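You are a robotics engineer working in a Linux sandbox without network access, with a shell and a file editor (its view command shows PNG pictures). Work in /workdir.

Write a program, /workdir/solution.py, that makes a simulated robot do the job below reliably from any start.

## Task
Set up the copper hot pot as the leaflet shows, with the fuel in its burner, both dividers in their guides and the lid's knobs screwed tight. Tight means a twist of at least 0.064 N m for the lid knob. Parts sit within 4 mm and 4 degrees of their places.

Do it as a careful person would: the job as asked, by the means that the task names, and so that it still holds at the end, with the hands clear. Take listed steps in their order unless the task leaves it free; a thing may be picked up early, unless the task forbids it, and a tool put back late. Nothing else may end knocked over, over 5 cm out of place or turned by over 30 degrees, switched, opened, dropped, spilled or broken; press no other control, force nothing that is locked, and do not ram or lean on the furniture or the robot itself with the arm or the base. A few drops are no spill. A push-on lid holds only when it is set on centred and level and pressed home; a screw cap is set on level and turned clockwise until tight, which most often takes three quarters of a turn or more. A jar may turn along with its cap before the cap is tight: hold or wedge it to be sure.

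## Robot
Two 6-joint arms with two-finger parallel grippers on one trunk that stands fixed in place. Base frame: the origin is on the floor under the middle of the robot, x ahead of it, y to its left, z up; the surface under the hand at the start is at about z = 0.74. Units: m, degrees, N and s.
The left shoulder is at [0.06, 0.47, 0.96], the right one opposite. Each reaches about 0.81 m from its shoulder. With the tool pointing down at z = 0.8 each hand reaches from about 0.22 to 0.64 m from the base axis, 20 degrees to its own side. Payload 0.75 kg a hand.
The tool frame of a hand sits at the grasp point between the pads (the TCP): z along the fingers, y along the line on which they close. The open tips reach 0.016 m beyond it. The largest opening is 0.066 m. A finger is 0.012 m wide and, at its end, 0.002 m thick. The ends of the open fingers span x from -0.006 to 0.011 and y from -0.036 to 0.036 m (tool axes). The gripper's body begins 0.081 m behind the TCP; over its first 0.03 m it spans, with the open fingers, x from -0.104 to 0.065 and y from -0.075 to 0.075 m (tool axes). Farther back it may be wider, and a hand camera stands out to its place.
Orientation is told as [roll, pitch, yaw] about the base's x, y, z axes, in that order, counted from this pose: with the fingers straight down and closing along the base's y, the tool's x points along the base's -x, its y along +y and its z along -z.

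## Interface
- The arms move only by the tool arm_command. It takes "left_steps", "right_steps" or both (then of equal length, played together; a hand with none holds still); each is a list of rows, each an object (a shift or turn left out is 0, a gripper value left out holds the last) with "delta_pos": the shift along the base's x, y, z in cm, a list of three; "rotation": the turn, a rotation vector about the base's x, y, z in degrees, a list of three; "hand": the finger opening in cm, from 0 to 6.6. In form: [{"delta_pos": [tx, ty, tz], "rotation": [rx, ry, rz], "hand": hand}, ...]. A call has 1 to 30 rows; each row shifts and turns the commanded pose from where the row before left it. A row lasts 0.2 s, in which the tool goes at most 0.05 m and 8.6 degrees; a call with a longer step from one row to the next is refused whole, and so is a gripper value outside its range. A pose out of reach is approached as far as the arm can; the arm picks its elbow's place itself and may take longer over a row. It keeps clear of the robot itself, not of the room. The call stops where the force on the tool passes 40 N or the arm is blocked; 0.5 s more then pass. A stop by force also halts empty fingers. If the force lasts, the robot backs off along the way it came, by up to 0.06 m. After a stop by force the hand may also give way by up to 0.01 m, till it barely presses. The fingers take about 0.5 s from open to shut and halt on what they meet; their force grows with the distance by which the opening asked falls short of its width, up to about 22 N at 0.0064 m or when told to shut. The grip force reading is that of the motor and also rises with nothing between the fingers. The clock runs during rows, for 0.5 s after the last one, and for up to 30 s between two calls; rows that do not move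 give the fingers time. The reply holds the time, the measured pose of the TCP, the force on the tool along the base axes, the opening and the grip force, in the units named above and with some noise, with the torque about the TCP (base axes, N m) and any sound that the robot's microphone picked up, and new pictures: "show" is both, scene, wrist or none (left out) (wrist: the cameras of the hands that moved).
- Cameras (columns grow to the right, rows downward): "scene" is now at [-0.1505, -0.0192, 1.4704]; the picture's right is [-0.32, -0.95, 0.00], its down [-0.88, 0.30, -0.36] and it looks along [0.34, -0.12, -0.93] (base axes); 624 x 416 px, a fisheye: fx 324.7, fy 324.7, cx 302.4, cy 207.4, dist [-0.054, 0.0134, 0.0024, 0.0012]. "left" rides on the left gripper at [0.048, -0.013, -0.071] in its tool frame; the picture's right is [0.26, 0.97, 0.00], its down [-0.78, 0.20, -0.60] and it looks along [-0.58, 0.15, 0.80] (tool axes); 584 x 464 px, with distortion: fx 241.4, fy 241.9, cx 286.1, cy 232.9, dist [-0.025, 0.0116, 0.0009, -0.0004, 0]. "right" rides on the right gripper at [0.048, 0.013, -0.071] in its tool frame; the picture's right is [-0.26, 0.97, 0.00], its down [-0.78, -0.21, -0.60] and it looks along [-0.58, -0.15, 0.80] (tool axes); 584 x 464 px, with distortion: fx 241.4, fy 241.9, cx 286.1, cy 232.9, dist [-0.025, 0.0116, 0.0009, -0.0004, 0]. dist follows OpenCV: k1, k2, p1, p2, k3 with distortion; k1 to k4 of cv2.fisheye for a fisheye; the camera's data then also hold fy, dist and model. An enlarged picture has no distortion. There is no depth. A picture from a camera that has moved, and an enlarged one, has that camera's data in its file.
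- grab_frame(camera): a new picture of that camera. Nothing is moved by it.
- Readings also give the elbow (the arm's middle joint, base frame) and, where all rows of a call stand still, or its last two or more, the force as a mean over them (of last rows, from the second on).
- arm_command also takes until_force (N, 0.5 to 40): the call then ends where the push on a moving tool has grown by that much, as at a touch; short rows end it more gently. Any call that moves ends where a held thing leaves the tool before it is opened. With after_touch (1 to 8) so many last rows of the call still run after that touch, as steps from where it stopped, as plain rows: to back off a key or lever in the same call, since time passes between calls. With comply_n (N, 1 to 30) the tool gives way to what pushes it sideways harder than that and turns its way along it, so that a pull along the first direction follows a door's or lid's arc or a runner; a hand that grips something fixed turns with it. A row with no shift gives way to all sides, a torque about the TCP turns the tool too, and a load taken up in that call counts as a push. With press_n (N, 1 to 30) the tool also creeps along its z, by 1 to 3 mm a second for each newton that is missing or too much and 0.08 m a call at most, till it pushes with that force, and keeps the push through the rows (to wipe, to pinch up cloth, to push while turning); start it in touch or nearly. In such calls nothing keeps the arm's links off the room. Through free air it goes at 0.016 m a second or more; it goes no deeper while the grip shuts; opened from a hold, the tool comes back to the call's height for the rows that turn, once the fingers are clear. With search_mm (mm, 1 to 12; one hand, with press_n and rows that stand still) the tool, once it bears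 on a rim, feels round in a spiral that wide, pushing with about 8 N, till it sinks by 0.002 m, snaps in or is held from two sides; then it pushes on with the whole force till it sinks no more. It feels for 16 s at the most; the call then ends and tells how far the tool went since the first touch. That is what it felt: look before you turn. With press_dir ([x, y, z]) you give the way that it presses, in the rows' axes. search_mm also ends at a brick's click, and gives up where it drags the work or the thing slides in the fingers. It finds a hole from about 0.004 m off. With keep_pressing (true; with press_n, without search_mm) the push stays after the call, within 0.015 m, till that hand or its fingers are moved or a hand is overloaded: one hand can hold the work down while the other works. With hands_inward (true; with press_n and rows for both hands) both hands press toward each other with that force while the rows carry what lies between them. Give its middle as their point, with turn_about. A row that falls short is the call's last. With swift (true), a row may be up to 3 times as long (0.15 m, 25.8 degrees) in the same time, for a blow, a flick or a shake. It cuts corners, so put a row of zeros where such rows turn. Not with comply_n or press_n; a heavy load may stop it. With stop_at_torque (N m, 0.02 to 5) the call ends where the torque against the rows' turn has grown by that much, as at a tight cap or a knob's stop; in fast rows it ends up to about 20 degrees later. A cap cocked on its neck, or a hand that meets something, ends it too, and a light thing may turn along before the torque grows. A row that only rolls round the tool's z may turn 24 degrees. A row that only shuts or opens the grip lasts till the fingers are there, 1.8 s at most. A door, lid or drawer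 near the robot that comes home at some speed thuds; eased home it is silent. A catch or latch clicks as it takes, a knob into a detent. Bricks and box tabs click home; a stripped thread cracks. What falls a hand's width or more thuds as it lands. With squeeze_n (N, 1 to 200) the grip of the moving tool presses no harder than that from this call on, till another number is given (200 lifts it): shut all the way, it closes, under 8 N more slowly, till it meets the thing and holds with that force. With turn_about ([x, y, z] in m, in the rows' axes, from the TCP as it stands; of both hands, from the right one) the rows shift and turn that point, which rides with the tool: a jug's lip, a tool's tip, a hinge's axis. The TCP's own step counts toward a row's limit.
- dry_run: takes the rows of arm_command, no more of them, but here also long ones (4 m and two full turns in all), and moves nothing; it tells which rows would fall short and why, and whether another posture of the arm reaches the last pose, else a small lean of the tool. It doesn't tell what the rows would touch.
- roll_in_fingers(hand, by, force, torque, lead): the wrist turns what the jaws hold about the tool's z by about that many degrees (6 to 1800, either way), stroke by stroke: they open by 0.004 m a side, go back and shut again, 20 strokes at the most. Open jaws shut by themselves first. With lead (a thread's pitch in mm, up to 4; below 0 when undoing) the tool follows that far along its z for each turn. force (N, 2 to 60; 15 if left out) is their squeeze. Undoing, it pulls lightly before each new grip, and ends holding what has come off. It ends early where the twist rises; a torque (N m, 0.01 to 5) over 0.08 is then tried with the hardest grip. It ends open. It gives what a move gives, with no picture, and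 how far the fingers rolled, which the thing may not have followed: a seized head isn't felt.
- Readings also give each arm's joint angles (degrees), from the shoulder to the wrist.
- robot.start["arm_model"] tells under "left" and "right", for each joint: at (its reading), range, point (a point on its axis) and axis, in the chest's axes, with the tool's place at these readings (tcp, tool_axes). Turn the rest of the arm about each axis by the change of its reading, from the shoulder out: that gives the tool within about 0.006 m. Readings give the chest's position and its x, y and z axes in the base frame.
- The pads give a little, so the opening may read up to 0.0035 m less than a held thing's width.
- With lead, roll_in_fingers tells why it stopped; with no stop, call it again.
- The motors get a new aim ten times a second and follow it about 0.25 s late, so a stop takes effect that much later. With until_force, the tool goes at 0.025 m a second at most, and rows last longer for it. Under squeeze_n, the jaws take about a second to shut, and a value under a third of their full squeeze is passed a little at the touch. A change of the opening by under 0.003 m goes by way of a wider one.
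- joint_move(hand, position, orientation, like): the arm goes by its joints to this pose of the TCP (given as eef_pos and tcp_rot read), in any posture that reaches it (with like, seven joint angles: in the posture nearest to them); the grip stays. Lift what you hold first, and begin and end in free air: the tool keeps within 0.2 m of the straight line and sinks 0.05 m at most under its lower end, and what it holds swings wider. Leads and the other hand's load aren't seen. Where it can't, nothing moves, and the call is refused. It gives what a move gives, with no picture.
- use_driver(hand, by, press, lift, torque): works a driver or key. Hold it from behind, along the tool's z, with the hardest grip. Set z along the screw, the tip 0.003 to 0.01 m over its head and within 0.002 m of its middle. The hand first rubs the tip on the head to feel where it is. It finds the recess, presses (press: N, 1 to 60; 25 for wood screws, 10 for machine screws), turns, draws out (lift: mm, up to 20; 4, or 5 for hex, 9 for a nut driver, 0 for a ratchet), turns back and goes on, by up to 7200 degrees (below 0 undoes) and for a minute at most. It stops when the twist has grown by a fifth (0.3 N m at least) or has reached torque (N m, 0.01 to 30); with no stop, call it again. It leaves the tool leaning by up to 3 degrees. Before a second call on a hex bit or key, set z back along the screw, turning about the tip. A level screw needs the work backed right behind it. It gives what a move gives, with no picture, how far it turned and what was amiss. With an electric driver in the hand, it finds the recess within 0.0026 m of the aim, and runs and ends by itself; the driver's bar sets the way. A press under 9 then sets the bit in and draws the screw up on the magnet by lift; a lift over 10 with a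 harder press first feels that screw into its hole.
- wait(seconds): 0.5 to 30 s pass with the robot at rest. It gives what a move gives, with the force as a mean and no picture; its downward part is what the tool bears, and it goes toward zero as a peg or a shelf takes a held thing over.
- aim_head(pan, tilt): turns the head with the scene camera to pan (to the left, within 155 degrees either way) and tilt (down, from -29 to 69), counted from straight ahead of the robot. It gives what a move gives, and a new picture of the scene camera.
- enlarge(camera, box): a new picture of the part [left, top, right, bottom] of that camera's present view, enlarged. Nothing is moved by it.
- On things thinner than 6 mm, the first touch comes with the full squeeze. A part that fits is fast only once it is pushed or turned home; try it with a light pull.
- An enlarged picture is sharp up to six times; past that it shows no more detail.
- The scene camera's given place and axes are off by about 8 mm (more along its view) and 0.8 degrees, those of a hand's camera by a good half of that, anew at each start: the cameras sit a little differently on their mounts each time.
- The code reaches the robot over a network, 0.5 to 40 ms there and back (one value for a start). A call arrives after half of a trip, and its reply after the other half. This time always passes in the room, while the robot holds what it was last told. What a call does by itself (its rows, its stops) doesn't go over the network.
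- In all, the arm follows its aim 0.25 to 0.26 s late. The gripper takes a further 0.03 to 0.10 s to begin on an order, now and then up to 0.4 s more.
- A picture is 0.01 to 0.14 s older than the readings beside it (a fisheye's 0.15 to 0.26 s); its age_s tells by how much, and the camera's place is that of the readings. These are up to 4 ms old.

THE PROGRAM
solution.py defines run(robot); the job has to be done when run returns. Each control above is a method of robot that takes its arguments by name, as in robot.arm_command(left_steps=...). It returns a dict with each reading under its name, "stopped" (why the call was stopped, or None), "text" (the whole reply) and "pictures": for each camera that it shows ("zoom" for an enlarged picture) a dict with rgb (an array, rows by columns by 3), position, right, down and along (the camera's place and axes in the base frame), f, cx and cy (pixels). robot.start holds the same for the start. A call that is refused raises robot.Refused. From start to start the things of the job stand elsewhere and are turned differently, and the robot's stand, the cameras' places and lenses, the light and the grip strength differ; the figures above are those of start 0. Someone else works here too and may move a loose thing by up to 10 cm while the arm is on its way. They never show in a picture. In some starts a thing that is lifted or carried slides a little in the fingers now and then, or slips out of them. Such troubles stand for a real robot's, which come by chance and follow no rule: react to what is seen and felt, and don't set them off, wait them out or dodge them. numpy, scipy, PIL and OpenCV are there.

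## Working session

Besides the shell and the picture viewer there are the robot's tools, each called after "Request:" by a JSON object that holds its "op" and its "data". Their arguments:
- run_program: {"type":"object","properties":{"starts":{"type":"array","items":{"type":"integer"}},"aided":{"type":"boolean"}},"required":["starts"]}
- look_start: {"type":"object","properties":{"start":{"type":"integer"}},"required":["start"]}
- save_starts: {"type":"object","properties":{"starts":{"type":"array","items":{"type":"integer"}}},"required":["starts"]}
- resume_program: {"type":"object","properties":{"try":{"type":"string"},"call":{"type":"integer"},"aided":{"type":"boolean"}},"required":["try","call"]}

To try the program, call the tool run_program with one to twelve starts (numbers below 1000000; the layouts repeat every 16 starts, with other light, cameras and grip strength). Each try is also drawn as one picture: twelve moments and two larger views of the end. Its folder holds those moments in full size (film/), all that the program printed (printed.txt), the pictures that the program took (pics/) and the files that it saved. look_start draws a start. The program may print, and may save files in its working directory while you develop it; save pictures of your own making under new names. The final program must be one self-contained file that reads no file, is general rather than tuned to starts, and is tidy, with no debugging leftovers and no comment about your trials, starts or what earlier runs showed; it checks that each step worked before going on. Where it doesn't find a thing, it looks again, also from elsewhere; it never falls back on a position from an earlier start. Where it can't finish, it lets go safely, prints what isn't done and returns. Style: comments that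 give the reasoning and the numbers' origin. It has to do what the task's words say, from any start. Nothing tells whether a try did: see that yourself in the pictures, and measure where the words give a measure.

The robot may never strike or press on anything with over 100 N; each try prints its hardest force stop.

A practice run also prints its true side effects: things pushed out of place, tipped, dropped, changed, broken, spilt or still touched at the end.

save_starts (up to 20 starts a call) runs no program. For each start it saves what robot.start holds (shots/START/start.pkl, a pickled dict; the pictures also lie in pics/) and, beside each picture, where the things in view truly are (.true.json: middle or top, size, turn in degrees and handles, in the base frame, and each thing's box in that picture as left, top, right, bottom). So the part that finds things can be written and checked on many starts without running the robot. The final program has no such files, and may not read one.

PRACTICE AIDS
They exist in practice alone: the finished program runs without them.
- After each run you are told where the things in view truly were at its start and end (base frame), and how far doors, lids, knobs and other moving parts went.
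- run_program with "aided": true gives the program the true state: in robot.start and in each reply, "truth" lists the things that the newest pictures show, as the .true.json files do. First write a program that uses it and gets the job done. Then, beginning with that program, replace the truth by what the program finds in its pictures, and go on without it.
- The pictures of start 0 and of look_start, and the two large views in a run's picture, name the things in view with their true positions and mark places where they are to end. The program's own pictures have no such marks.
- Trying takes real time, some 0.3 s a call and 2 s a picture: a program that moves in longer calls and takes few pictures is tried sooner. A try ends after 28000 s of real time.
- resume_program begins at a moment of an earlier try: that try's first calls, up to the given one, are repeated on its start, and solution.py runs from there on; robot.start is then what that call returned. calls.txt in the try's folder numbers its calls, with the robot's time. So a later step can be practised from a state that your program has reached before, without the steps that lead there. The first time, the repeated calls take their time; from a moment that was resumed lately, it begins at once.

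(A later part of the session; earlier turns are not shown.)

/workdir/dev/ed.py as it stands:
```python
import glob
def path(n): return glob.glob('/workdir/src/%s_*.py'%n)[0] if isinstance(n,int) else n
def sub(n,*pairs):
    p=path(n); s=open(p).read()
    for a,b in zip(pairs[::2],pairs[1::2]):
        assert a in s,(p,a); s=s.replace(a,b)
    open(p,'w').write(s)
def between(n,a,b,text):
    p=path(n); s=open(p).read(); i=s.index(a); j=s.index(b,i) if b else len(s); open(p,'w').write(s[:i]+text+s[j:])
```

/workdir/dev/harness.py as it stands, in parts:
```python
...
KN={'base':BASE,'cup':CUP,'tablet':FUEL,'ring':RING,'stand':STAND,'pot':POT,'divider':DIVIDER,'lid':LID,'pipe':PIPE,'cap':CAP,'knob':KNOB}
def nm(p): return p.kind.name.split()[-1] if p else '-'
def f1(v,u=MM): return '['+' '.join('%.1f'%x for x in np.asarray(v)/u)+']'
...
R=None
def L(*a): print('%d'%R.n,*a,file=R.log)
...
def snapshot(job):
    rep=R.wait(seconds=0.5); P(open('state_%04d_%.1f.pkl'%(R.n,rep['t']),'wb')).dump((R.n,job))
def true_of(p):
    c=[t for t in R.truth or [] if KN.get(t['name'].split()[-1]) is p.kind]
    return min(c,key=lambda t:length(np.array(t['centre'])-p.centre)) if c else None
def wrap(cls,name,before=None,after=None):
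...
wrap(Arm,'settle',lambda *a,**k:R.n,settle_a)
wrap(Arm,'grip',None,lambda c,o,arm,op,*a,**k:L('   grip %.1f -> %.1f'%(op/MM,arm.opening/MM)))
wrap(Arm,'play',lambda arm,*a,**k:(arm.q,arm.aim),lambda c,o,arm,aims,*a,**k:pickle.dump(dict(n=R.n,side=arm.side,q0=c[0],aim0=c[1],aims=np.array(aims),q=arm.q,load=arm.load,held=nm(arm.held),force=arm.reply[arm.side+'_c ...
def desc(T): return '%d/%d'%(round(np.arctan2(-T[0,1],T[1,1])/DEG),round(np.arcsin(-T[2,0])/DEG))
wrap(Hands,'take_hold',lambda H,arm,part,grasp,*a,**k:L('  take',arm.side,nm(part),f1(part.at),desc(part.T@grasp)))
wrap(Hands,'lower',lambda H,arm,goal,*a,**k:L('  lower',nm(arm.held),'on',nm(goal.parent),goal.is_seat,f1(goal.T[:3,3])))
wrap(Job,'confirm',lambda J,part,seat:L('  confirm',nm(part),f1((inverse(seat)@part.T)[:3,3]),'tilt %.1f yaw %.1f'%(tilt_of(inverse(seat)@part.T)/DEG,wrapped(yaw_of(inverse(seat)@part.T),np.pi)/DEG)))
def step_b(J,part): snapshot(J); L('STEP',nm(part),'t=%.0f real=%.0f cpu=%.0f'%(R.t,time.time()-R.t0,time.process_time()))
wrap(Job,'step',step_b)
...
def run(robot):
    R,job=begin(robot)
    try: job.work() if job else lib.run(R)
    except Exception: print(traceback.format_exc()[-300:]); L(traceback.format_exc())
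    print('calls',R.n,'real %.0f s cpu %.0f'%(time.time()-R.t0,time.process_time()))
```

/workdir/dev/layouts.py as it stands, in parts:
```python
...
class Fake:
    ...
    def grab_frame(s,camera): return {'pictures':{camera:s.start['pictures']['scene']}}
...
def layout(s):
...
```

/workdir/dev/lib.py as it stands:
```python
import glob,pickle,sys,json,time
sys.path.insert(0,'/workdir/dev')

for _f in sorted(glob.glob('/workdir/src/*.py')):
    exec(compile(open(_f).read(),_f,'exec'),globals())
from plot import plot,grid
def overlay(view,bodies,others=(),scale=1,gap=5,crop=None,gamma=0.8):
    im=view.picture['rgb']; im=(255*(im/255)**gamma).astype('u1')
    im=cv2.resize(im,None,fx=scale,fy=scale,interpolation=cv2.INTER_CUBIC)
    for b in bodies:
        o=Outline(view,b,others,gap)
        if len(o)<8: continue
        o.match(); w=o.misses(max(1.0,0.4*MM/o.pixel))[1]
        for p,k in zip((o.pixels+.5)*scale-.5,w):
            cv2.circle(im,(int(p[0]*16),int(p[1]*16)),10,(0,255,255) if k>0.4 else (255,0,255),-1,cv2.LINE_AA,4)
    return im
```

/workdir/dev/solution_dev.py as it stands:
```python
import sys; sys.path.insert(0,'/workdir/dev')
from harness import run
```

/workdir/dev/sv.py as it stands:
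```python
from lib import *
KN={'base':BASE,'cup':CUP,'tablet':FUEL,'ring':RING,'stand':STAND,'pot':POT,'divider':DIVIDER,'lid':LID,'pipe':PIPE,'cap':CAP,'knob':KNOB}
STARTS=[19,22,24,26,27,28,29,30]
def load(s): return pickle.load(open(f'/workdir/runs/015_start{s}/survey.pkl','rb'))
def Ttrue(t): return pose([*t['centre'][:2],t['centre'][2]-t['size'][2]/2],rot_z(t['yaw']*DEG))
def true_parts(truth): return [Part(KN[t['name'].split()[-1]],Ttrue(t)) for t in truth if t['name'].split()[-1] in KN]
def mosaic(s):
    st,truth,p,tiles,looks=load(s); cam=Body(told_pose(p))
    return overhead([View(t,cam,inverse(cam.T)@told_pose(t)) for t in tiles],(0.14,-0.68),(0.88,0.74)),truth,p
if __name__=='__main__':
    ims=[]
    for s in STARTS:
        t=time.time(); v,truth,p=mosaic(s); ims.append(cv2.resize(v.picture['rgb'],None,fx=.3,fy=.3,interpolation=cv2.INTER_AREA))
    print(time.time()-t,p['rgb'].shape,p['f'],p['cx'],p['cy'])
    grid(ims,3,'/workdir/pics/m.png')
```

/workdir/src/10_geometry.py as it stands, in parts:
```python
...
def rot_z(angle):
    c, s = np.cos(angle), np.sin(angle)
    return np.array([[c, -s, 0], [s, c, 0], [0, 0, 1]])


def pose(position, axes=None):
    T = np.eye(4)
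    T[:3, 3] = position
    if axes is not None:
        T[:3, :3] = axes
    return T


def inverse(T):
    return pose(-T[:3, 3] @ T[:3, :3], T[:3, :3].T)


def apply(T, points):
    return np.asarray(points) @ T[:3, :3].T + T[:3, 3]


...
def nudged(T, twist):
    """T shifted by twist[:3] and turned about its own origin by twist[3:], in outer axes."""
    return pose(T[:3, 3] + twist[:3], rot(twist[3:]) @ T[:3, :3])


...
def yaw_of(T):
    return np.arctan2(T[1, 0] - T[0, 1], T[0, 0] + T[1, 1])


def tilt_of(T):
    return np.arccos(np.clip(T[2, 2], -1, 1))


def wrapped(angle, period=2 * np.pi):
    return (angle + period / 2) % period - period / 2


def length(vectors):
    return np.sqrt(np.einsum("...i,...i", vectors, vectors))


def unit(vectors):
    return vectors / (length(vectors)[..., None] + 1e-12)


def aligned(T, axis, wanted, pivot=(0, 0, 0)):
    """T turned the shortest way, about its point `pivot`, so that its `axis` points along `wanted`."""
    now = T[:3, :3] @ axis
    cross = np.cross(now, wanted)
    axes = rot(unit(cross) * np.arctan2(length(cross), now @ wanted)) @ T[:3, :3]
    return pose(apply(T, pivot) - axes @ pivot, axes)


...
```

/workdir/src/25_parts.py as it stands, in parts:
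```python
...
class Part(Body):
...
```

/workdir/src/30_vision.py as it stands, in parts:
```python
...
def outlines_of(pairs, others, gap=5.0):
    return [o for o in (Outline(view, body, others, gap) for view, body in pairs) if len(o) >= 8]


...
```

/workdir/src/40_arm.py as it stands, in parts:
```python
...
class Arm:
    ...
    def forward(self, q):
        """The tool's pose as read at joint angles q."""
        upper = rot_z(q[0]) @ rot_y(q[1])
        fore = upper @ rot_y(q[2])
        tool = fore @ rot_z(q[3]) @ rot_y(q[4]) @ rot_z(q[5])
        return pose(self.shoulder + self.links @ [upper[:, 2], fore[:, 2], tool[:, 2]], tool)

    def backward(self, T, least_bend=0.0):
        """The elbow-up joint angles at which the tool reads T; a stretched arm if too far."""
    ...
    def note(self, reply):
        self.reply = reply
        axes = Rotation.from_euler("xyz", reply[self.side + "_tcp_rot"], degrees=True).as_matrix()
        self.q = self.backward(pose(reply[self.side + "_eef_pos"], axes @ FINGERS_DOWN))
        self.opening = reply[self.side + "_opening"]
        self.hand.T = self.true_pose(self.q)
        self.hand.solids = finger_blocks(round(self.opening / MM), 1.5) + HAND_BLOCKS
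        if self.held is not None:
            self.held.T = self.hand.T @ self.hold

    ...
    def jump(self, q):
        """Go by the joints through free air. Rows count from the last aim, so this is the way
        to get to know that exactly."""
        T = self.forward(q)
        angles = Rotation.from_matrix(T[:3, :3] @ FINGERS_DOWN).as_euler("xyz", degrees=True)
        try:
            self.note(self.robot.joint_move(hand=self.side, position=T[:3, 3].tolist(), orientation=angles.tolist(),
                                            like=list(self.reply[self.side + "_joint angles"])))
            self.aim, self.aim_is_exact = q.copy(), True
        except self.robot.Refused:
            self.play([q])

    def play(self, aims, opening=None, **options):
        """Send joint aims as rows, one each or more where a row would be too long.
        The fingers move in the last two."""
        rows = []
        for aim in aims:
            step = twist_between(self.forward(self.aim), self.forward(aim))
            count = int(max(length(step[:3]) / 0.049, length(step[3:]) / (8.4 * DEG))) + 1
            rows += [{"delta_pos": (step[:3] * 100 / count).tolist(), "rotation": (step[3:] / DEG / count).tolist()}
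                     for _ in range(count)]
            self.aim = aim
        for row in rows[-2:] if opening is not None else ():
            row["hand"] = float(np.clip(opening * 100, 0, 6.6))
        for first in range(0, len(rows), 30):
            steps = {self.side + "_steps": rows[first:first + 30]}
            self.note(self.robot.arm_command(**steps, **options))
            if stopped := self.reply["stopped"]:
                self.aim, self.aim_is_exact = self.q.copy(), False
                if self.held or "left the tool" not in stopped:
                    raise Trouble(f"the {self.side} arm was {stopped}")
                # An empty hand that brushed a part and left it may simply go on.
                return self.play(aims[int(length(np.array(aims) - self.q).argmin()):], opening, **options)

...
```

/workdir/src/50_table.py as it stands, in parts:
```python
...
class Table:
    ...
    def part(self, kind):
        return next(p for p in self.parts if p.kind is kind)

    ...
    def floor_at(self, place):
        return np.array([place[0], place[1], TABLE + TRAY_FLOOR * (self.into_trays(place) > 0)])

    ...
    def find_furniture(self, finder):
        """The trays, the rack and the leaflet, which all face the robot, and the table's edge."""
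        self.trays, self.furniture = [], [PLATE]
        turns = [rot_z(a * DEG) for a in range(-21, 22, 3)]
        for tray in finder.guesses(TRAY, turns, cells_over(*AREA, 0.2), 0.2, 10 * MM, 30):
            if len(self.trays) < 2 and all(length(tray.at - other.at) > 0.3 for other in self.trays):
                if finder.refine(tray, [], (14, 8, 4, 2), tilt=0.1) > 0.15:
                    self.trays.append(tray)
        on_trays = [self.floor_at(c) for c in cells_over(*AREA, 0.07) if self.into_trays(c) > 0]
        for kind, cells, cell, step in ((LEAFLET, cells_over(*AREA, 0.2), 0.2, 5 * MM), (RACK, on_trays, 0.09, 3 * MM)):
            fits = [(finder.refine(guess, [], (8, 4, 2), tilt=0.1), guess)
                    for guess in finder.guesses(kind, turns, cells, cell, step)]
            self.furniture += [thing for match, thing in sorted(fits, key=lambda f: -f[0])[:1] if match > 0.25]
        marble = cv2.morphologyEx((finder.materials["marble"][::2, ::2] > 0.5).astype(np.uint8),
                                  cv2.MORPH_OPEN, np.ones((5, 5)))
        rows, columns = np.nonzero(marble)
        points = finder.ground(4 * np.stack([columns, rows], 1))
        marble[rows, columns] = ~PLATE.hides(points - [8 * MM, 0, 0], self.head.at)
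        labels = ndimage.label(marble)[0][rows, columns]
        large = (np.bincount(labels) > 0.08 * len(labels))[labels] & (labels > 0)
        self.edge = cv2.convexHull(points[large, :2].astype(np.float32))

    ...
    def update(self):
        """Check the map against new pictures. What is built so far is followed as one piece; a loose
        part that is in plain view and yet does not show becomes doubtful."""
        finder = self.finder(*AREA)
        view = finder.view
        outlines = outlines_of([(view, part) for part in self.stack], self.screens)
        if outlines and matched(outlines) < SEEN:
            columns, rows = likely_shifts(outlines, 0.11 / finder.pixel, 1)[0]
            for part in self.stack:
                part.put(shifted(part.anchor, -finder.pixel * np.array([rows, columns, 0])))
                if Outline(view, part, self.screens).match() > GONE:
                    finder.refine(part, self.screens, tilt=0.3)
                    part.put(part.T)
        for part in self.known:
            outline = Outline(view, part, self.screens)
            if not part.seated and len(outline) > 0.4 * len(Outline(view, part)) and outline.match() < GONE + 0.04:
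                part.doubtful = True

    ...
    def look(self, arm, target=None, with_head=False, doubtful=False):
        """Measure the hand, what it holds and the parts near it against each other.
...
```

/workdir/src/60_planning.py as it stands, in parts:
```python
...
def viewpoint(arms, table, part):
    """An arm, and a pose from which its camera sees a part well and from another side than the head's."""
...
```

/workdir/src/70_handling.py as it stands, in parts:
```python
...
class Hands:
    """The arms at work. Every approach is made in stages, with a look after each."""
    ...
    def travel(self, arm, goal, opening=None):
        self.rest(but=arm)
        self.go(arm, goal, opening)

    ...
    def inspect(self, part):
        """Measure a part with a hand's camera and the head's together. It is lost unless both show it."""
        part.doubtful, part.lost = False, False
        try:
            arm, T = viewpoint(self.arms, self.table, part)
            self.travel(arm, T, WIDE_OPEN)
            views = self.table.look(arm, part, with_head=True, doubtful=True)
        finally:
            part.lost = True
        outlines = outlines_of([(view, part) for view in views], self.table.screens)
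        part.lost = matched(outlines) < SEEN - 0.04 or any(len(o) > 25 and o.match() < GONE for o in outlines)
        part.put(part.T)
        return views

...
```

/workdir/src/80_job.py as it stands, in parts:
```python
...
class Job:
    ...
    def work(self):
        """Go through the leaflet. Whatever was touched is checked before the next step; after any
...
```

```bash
        if kind is LID and goal.parent:    # its collar passes the chimney's bead from 42 to 23 mm up
            line_up(47 * MM)
            line_up(33 * MM)
        for aside in (0, 0, 0.7 * play, -0.7 * play):
            line_up(depth + 3.5 * MM, aside)
            entered = max(depth - 8 * MM, goal.drop)
            if entered > 5 * MM:    # a deep seat is tried with its first stretch
                arm.glide(over(entered, aside), step=2 * MM, touching=True)
            else:
                self.touch_down(arm, over(0, aside))
            look()
            if part.at[2] - goal.T[2, 3] < depth - 3.5 * MM or not depth:
                break
        else:
            raise Trouble(f"the {kind.name} does not go in")
        if entered > 5 * MM and not goal.drop:
            self.touch_down(arm, over(0, aside))

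    def place(self, arm, goal):
        part = arm.held
        self.lower(arm, goal)
        self.let_go(arm)
        upright = aligned(part.T, UP, goal.T[:3, 2])
        part.put(shifted(upright, (goal.T[2, 3] - part.at[2]) * UP))

    def put_back(self, arm):
        """Set a part down where it was taken from, however it now hangs in the fingers."""
        part = arm.held
        was, now = (apply(T, part.kind.skin)[:, 2].min() for T in (part.anchor, arm.picked_at @ arm.hold))
        T = shifted(arm.picked_at, max(was - now, 0) * UP)
        self.travel(arm, shifted(T, 15 * MM * UP))
        arm.glide(shifted(T, 5 * MM * UP), step=5 * MM)
        self.touch_down(arm, T)
        self.let_go(arm)

    def drag(self, arm, part, grasp, shift):
        """Pull a heavy part over the table. The soft arm trails, so it is sent on by as much."""
        self.take_hold(arm, part, grasp)
        end, lead = shifted(arm.hand.T, shift), 0.0
        try:
            for _ in range(4):
                arm.glide(shifted(end, min(lead, 25 * MM) * unit(shift)), step=4 * MM, touching=True)
                behind = (end[:3, 3] - arm.hand.at) @ unit(shift)
                if behind < 3 * MM:
                    break
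                lead += 0.7 * behind
        finally:
            part.put(pose(self.table.floor_at(part.at), rot_z(yaw_of(part.T))))
            self.let_go(arm)

    # -- the knobs

    def reach_knob(self, knob):
        """Bring a hand round a knob on its stud, with the wrist's axis on the knob's and the
        fingers closing past the chimney, not toward it."""
        out = knob.at - self.table.part(LID).at
        knob.put(pose(knob.at, rot_z(np.arctan2(out[1], out[0]))))
        relief = Relief(self.table.obstacles(but=knob))
        # The tips go 7 mm over the lid, so that the wide part of the pads meets the knob's head.
        ways = [turn @ pose((7 * MM + TIP[2]) * UP, FINGERS_DOWN) for turn in TURNS[::12]]

        def price(arm, way):
            ends = [knob.T @ way @ pose(0, rot_z(side * STROKE / 2)) for side in (-1, 1)]
            blocked = relief.lifts(arm_skin(arm, knob.T @ way))[0] > 0
            return np.inf if blocked else sum(arm.strain(T, GIVE / 2) for T in ends)

        arm, grasp = min(itertools.product(self.arms, ways), key=lambda option: price(*option))
        if price(arm, grasp) == np.inf:
            raise Trouble("no hand can get at the lid knob from above")
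        self.reach_round(arm, knob, grasp)
        return arm

    def leave_knob(self, arm):
        arm.grip(KNOB.opening)
        arm.glide(shifted(arm.hand.T, 30 * MM * UP), step=5 * MM)

    def screw(self, knob):
        """Turn a knob clockwise, stroke by stroke.

        It runs down in three turns under a light grip, which leaves the lid in peace. Then the full
        grip is used: it slips at about 0.15 N m, which is tight and does the thread no harm.
        The wrist's friction is learnt while the knob runs free, and taken off the twist.
        """
        arm = self.reach_knob(knob)
        roll = STROKE * np.eye(6)[5]
        first = arm.aim - roll / 2

        def stroke(squeeze, pieces):
            arm.play([first])
            arm.grip(0, rows=1, squeeze_n=squeeze)
            twists = []
            for _ in range(pieces):
                arm.play([arm.aim + roll / pieces])
                twists.append(-np.dot(arm.reply[arm.side + "_torque"], arm.hand.T[:3, 2]))
            missed = abs(arm.opening - KNOB.width) > 3 * MM
            arm.grip(KNOB.width + 7 * MM, rows=1)
            if missed:
                raise Trouble("the fingers came off the lid knob")
            return np.mean(twists[pieces // 4:])

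        arm.grip(KNOB.width + 7 * MM, rows=1)
        friction = np.mean([stroke(4, 1) for _ in range(16)][:13])
        twists = [stroke(22, 7) - friction]
        while len(twists) < 14 and not (len(twists) > 1 and min(twists[-2:]) > 1.2 * TIGHT):
            twists.append(stroke(22, 7) - friction)
        arm.play([first + roll / 2])
        arm.grip(0, squeeze_n=8)    # this brings the lid back to where it was
        self.leave_knob(arm)
        if np.mean(twists[-2:]) < TIGHT:
            raise Trouble("the lid knob does not get tight")

    def push_knob(self, knob, shift):
        """Turn the lid by one of its knobs."""
        arm = self.reach_knob(knob)
        arm.grip(0, squeeze_n=8)
        end = shifted(arm.hand.T, shift)
        arm.glide(end, step=MM, touching=True)
        arm.settle(end, across=0.5, up=3, turn=2, pulses=6)
        arm.relax()
        self.leave_knob(arm)
EOF
python - <<'EOF'
from ed import *
sub(25,'WIDE_OPEN = 66 * MM\n','WIDE_OPEN = 66 * MM\nTIGHT = 0.064           # N m, as the task asks\n')
sub(40,'self.held, self.hold, self.load = None, None, 0.0','self.held, self.hold, self.picked_at, self.load = None, None, None, 0.0')
sub(80,'return Goal(T, parent, is_seat=True, free=part.kind.is_round)','kind = part.kind\n        return Goal(T, parent, kind.is_round, kind.depth, kind.play, kind.drop)',
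'if p.kind is part.kind and p.seated]','if p.kind is part.kind and p.seated and p is not part]',
'self.base, self.site = table.part(BASE), None','self.base, self.site = table.part(BASE), table.part(BASE).at',
'''        table, kind, spots = self.table, part.kind, []
''','''        table, kind, spots = self.table, part.kind, []
        if kind is DIVIDER:    # it stands only in its rack
            for rack, slot in itertools.product(table.racks, RACK_SLOTS):
                if all(p is part or length(p.at - (rack.T @ slot)[:3, 3]) > 20 * MM for p in table.known):
                    yield Goal(rack.T @ slot, rack, free=False, depth=RACK.height, play=kind.play)
            return
''',
'''            return efforts(self.arms, relief, kind, T, ways)
''','''            """After a failure the prices are shaken up, so that another way gets its turn."""
            prices = efforts(self.arms, relief, kind, T, ways)
            return prices + part.failures * np.random.default_rng(part.failures).random(prices.shape) / 2
''',' and kind is not DIVIDER else ():',' else ():')
between(80,'    def move(self','    def pull_base(','''    def move(self, part, price, arm, grasp, goal):
        self.hands.pick(arm, part, grasp)
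        self.hands.place(arm, goal)

''')
between(80,'    def step(self',None,'''    # -- checking

    def check(self, part):
        """Take a close look at a part, and note whether it is in its place.

        Each seat leaves 1 mm of clearance all round, so a part is either well within 4 mm and
        4 degrees, or it has caught on a rim and stands 5 mm or more too high on one side.
        """
        self.hands.inspect(part)
        kind, table = part.kind, self.table
        part.seated = False
        if part.lost:
            return
        if kind.on and table.part(kind.on).seated:
            parent = table.part(kind.on)
            seat = min(self.seats(kind, parent), key=lambda T: length(T[:3, 3] - part.at))
            off = inverse(seat) @ part.T
            high = abs(off[2, 3]) + kind.radius * tilt_of(off) / 2
            turned = kind is DIVIDER and (abs(wrapped(yaw_of(off), np.pi)) > 5 * DEG or abs(off[1, 3]) > 3.5 * MM)
            turned |= kind is LID and abs(wrapped(yaw_of(off), np.pi)) > 8 * DEG
            # A knob that is not yet screwed on stands 2.4 mm high.
            part.seated = length(off[:2, 3]) < 5.5 * MM and high < (5 if kind is KNOB else 3.3) * MM and not turned
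            if part.seated:
                aside = unit(off[:2, 3]) * min(length(off[:2, 3]), 1.2 * MM)
                part.put(aligned(seat @ pose([*aside, off[2, 3] * (kind is KNOB)], rot_z(yaw_of(off))), UP, UP))
        floor = table.floor_at(part.at)
        if abs(part.at[2] - floor[2]) + kind.radius * tilt_of(part.T) < 2.5 * MM and kind is not DIVIDER:
            part.put(pose(floor, rot_z(yaw_of(part.T))))

    def lid_twist(self):
        """Measure by how much the lid is turned against the pot."""
        table, lid = self.table, self.table.part(LID)
        arm, T = viewpoint(self.arms, table, lid)
        self.hands.travel(arm, T, WIDE_OPEN)
        table.locate_turns(table.look(arm, lid, with_head=True))
        return wrapped(yaw_of(lid.T) - yaw_of(table.part(POT).T), np.pi)

    def square_lid(self):
        """Turn the lid till its knobs stand at right angles to the pot's handles, as in the leaflet."""
        lid, knobs = self.table.part(LID), [p for p in self.table.parts if p.kind is KNOB]
        for allowed in (1.2, 1.5, 2, 2.5, 3):
            twist = self.lid_twist()
            if abs(twist) < allowed * DEG:
                self.lid_is_square = True
                return
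            back = lid.T @ pose(0, rot_z(-twist)) @ inverse(lid.T)
            knob = min(knobs, key=lambda k: length(k.at - self.arms[0].shoulder))
            self.hands.push_knob(knob, apply(back, knob.at) - knob.at)
            for part in knobs + [lid]:
                part.put(back @ part.T)
        raise Trouble("the lid stays turned against the pot")

    # -- when something has gone wrong

    def lookouts(self, last):
        """Pictures to search and the cells to search in them: the head's, in widening rings round
        the place `last`; then the hands', which also see behind things."""
        self.hands.rest()
        cells = sorted((c for c in cells_over(*AREA, CELL) if self.table.into_table(c) > -CELL),
                       key=lambda cell: length(cell - last))
        finder = self.table.finder(*AREA)
        for ring in np.split(np.array(cells), [14, 50, 120]):
            yield finder, ring
        del finder
        while cells:
            spot = Part(BASE, pose(cells[0] + 60 * MM * UP))
            near = [cell for cell in cells if length(cell - cells[0]) < 0.14]
            cells = [cell for cell in cells if length(cell - cells[0]) >= 0.14]
            if min(length((spot.at - arm.shoulder)[:2]) for arm in self.arms) < 0.7:
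                arm, T = viewpoint(self.arms, self.table, spot)
                self.hands.travel(arm, T, WIDE_OPEN)
                yield Finder(overhead(self.table.look(arm), spot.at[:2] - 0.25, spot.at[:2] + 0.25)), near

    def search(self, part):
        """Find a part that has been moved or has fallen, maybe right into its place."""
        table, kind, last = self.table, part.kind, part.T
        if kind.on and table.part(kind.on).seated:
            seat = self.free_seat(part, table.part(kind.on)).T
            if length((seat - last)[:2, 3]) < 25 * MM:
                part.put(pose(seat[:3, 3], rot_z(yaw_of(last))))
                self.check(part)
        for finder, cells in self.lookouts(last[:3, 3]) if part.lost else ():
            finder.overlook(table.known + table.racks, table.screens)
            for T in table.whereabouts(finder, kind, cells):
                part.put(T)
                self.check(part)
                if not part.lost:
                    return
        if part.lost:
            part.put(last)
            part.failures += PATIENCE // 2
            raise Trouble(f"the {kind.name} is nowhere to be seen")

    def empty_hand(self, arm):
        """Set down whatever the hand still holds, and take it out of the way."""
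        hands, part = self.hands, arm.held
        if part and hands.holds(arm):
            relief = Relief(self.table.obstacles(but=part))
            goals = itertools.islice(self.free_spots(part, relief), 12)
            goal = next((g for g in goals if hands.best_turn(arm, relief, g) is not None), None)
            with contextlib.suppress(Trouble):
                if goal:
                    hands.place(arm, goal)
        if arm.held and hands.holds(arm):
            with contextlib.suppress(Trouble):
                hands.put_back(arm)
        if arm.held:
            hands.let_go(arm)
            hands.rest()
            part.doubtful, part.lost = False, True

    def recover(self):
        for arm in self.arms:
            self.empty_hand(arm)
        self.hands.rest()
        self.table.update()

    # -- the order of the work

    def step(self, part):
        """Do the next thing that leads to this part being in its place."""
        if part is self.base:
            self.site = self.choose_site()
            if length((self.site - part.at)[:2]) < 8 * MM:
                part.seated = True
            elif blockers := self.in_the_way(self.site):
                self.move(blockers[0], *self.plan(blockers[0], must_move=True))
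            else:
                self.pull_base()
        elif part.seated:
            self.hands.screw(part)
            part.tight = True
            part.put(shifted(part.T, (self.table.part(LID).at[2] + KNOB.seat[2] - part.at[2]) * UP))
            if not all(p.tight for p in self.table.parts if p.kind is KNOB):
                self.lid_twist()
        elif part.kind is PIPE and not self.lid_is_square:
            self.square_lid()
        else:
            if part.kind is STAND:    # from here on the hot pot is tall: clear away what it would shut in
                for late in self.table.known:
                    if late.kind in (KNOB, PIPE, CAP):
                        move = self.plan(late)
                        if not move[-1].parent:
                            return self.move(late, *move)
            self.move(part, *self.plan(part))

    def work(self):
        """Go through the leaflet. Whatever was touched is checked before the next step; after any
        trouble the hands are emptied and the map is renewed."""
        parts, troubled = self.table.parts, False
        while due := next((p for p in parts if not p.done), None):
            try:
                if troubled:
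                    self.recover()
                    troubled = False
                elif doubtful := next((p for p in parts if p.doubtful), None):
                    self.check(doubtful)
                elif lost := next((p for p in parts if p.lost and (p is due or not p.failures)), None):
                    self.search(lost)
                else:
                    due.steps += 1
                    self.step(due)
            except Trouble as trouble:
                print(f"Trouble: {trouble}.")
                troubled = True
                due.failures += 1
            if due.failures > PATIENCE or due.steps > 2 * PATIENCE:
                break
        with contextlib.suppress(Trouble):
            for arm in self.arms:
                self.empty_hand(arm)
        self.hands.rest()
        return [part for part in parts if not part.done]


def prepare(robot):
    arms = [Arm(robot, side) for side in ("left", "right")]
    for arm in arms:
        arm.jump(arm.rest)
    table = Table(robot, arms)
    table.survey()
    hands = Hands(table)
    for arm in arms[::-1]:
        hands.calibrate(arm)
    return Job(table, hands)


def run(robot):
    left_over = prepare(robot).work()
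    if left_over:
        print("Not done:", ", ".join(part.kind.name for part in left_over))
    else:
        print("The hot pot is set up.")
''')
sub(80,'table.part(BASE), table.part(BASE).at','table.part(BASE), table.part(BASE).at\n        self.lid_is_square = False','class Job:','PATIENCE = 8    # so many failures with one part, and the job is given up\n\n\nclass Job:')
sub(25,'        self.failures = 0\n','        self.steps = self.failures = 0\n')
sub(10,'import functools','import contextlib\nimport functools')
EOF
sed -n 1,20p ../src/80_job.py
```

```text
# ---------------------------------------------------------------- the job

PATIENCE = 8    # so many failures with one part, and the job is given up


class Job:
    def __init__(self, table, hands):
        self.table, self.hands, self.arms = table, hands, table.arms
        self.base, self.site = table.part(BASE), table.part(BASE).at
        self.lid_is_square = False

    # -- where things go

    def choose_site(self):
        """Where to build. Upright fingers reach 0.55 m from the shoulder, and the left hand needs
        them for the far divider and knob; the right hand reaches 0.62 m with little lean.
        The base is pulled no farther than that calls for."""
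        table, start, best = self.table, self.base.at, (np.inf, self.base.at)
```

```bash
cd /workdir/dev && python - <<'EOF'
from ed import *
sub(50,'''            self.furniture += [thing for match, thing in sorted(fits, key=lambda f: -f[0])[:1] if match > 0.25]
''','''            self.furniture += [Part(kind, thing.T) for match, thing in sorted(fits, key=lambda f: -f[0])[:1]
                               if match > 0.25]
''')
between(80,'            high = abs(off[2, 3])','        floor = table.floor_at(part.at)','''            aside, high = length(off[:2, 3]), abs(off[2, 3]) + kind.radius * tilt_of(off) / 2
            turned = abs(wrapped(yaw_of(off), np.pi)) * (kind in (DIVIDER, LID))
            if kind is KNOB:    # it stands 2.4 mm high till it is screwed on, and the lid may have turned
                part.seated = aside < 9 * MM and high < 5.5 * MM
                part.put(aligned(part.T, UP, UP) if part.seated else part.T)
            elif aside < 5.5 * MM and high < 3.3 * MM and turned < 6 * DEG:
                part.seated = True
                inside = unit(off[:3, 3] * [1, 1, 0]) * min(aside, 1.2 * MM)
                part.put(aligned(seat @ pose(inside, rot_z(yaw_of(off))), UP, UP))
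''')
between(70,'        part.doubtful, part.lost = False, False','        outlines = outlines_of([(view, part)','''        part.doubtful, part.lost = False, True
        arm, T = viewpoint(self.arms, self.table, part)
        part.lost = False
        self.travel(arm, T, WIDE_OPEN)
        views = self.table.look(arm, part, with_head=True, doubtful=True)
''')
sub(70,'''        part.put(part.T)
        return views
''','''        part.put(part.T)
''')
sub('harness.py',"goal.is_seat,","round(goal.depth/MM),",
"wrap(Hands,'take_hold'","wrap(Hands,'reach_round'")
between('harness.py',"wrap(Job,'confirm'","def step_b",'''def check_a(c,o,J,p):
    s='  check %s at%s tilt%.1f lost=%d seated=%d'%(nm(p),f1(p.at),tilt_of(p.T)/DEG,p.lost,p.seated); t=true_of(p)
    if p.kind.on and not J.table.part(p.kind.on).lost: s+=' rel%s'%f1(apply(inverse(J.table.part(p.kind.on).T),p.at)-p.kind.seat*[0,0,1])
    L(s,t and (t['centre'],t['tilt']))
wrap(Job,'check',None,check_a)
def twist_a(c,o,J):
    a,b=true_of(J.table.part(LID)),true_of(J.table.part(POT)); L('  lid twist',o and round(o/DEG,1),a and b and (a['yaw'],b['yaw']))
wrap(Job,'lid_twist',None,twist_a)
wrap(Job,'search',lambda J,p:(snapshot(J),L('SEARCH',nm(p),f1(p.at))))
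wrap(Job,'recover',lambda J:(snapshot(J),L('RECOVER')))
wrap(Table,'update',None,lambda c,o,T:L('  update doubtful:',[nm(p) for p in T.parts if p.doubtful]))
wrap(Table,'whereabouts',lambda *a:time.process_time(),lambda c,o,T,f,k,cells:L('  whereabouts',len(cells),[(f1(x[:3,3]),round(tilt_of(x)/DEG)) for x in o or []],'%.0fs'%(time.process_time()-c)))
wrap(Hands,'push_knob',lambda H,k,s:L('  push knob',f1(s)))
def verdict():
    tr=R.r.grab_frame(camera='scene').get('truth')
    if not tr: return ''
    G=lambda k:[t for t in tr if KN.get(t['name'].split()[-1]) is k]; bad=[]
    for k in dict.fromkeys(LEAFLET_ORDER[1:]):
        if not G(k.on) or len(G(k))<LEAFLET_ORDER.count(k): bad.append(k.name+' unseen'); continue
        u=G(k.on)[0]
        for t in G(k):
            d=rot_z(-u['yaw']*DEG)@(np.array(t['centre'])-u['centre']); d[2]=t['foot_top_z'][0]-u['foot_top_z'][0]; e=length(np.abs(d)-k.seat)/MM
            y=abs(wrapped(t['yaw']-u['yaw'],180)) if k in(LID,DIVIDER) else 0
            if e>3.2 or t['tilt']>3 or y>2: bad.append('%s %.1fmm tilt%d yaw%d'%(k.name,e,t['tilt'],y))
    return 'VERDICT '+(str(bad) if bad else 'ok')
''')
sub('harness.py',"    try: job.work() if job else lib.run(R)","    try: print('left',[nm(p) for p in job.work()]) if job else lib.run(R)",
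"    print('calls',R.n,'real %.0f s cpu %.0f'%(time.time()-R.t0,time.process_time()))","    import resource; s='%s calls %d real %.0f cpu %.0f mem %d'%(verdict(),R.n,time.time()-R.t0,time.process_time(),resource.getrusage(0).ru_maxrss/1024); print(s); L(s)",
"L('   grip %.1f -> %.1f'%(op/MM,arm.opening/MM)))","k.get('rows')==1 or L('   grip %.1f -> %.1f'%(op/MM,arm.opening/MM)))")
EOF
cat > t_flow.py <<'EOF'
"""control-flow test with a perfect kinematic robot and no vision"""
import lib
from layouts import *
class Rob:
    Refused=KeyError
    def __init__(s,arms): s.arms={a.side:a for a in arms}; s.T={a.side:a.forward(a.aim) for a in arms}; s.op={'left':.066,'right':.066}; s.n=0; s.width=0; s.sq=200; s.fail=()
    def rep(s):
        r={'stopped':None}; s.n+=1
        for h,a in s.arms.items():
            q=a.backward(s.T[h]); T=a.forward(q+a.sag(q)-a.bias)
            r.update({h+'_eef_pos':T[:3,3],h+'_tcp_rot':Rotation.from_matrix(T[:3,:3]@FINGERS_DOWN).as_euler('xyz',degrees=True),h+'_opening':s.op[h],h+'_torque':[0,0,s.sq/120],h+'_joint angles':[0]*7})
        return r
    def joint_move(s,hand,position,orientation,like): s.T[hand]=pose(position,Rotation.from_euler('xyz',orientation,degrees=True).as_matrix()@FINGERS_DOWN); return s.rep()
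    def arm_command(s,squeeze_n=None,**k):
        s.sq=squeeze_n or s.sq
        for h in s.arms:
            for row in k.get(h+'_steps',[]):
                s.T[h]=nudged(s.T[h],np.r_[np.array(row['delta_pos'])/100,np.array(row['rotation'])*DEG])
                if 'hand' in row: s.op[h]=row['hand']/100 or s.width
        r=s.rep()
        if s.n in s.fail: r['stopped']='blocked'
        return r
for n in range(int(sys.argv[1]),int(sys.argv[2])):
    T=layout(n); R=Rob(T.arms); R.fail=[int(a) for a in sys.argv[3:]]
    for a in T.arms: a.robot=R; a.jump(a.rest)
    T.look=lambda *a,**k:[]; T.make_sure=T.update=T.locate_turns=lambda *a:None; lib.matched=lambda o:1
    H=Hands(T); J=Job(T,H); rr=H.reach_round; out=[]
    def reach(arm,part,grasp): R.width=part.kind.width; out.append(arm.side[0]+':'+part.kind.name.split()[-1]); rr(arm,part,grasp)
    H.reach_round=reach; vp=lib.viewpoint
    def view(arms,table,part):
        a,P=vp(arms,table,part); out.append('(%s %d/%d %d)'%(a.side[0],round(np.arctan2(-P[0,1],P[1,1])/DEG),round(np.arcsin(-P[2,0])/DEG),(apply(P,TIP)-part.centre)[2]/MM)); return a,P
    lib.viewpoint=view
    t=time.time(); print(n,[p.kind.name for p in J.work()],R.n,' '.join(out),'%.0fs'%(time.time()-t)); lib.viewpoint=vp
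EOF
python t_flow.py 0 1 && python t_flow.py 6 7 60 150 200
```

```text
0 [] 436 l:base (l -80/5 69) r:cup (r 100/5 70) r:tablet (r 100/5 70) r:ring (r 100/5 70) l:stand (l -80/5 69) l:pot (l -80/25 69) l:divider (l -20/5 70) l:divider (l -20/5 70) r:lid (r 100/25 70) r:knob (r 100/5 70) l:knob (l -80/25 30) l:knob (l -80/25 70) r:knob (r 100/5 70) l:knob (l -80/5 70) l:knob (l -80/25 70) r:pipe (r 100/5 70) r:cap (r 100/25 70) 34s
Trouble: the right arm was blocked.
Trouble: the left arm was blocked.
Trouble: the right arm was blocked.
6 [] 505 l:pipe (l -60/5 70) r:base (r 100/25 69) l:base (l -80/25 69) l:base (l -80/5 69) r:cup (r 60/25 69) r:cup (r 100/5 70) r:tablet (r 100/5 70) r:ring (r 100/5 70) l:stand (l -80/5 69) l:pot (l -80/25 69) l:divider (l -60/5 69) l:divider (l -20/5 70) l:divider (l -20/5 70) r:lid (r 60/5 70) r:lid (r 100/25 70) r:knob (r 100/5 70) l:knob (l -80/5 73) l:knob (l -80/25 70) r:knob (r 100/5 72) l:knob (l -80/25 70) l:pipe (l -80/5 70) r:cap (r 100/25 30) 58s
```

```bash
cd /workdir && cp dev/solution_dev.py solution.py
(while true; do free -m | awk 'NR==2{print strftime("%T"),$3}' >> /tmp/mem.log; sleep 10; done > /dev/null 2>&1 &) 
```

```text
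(no output)
```

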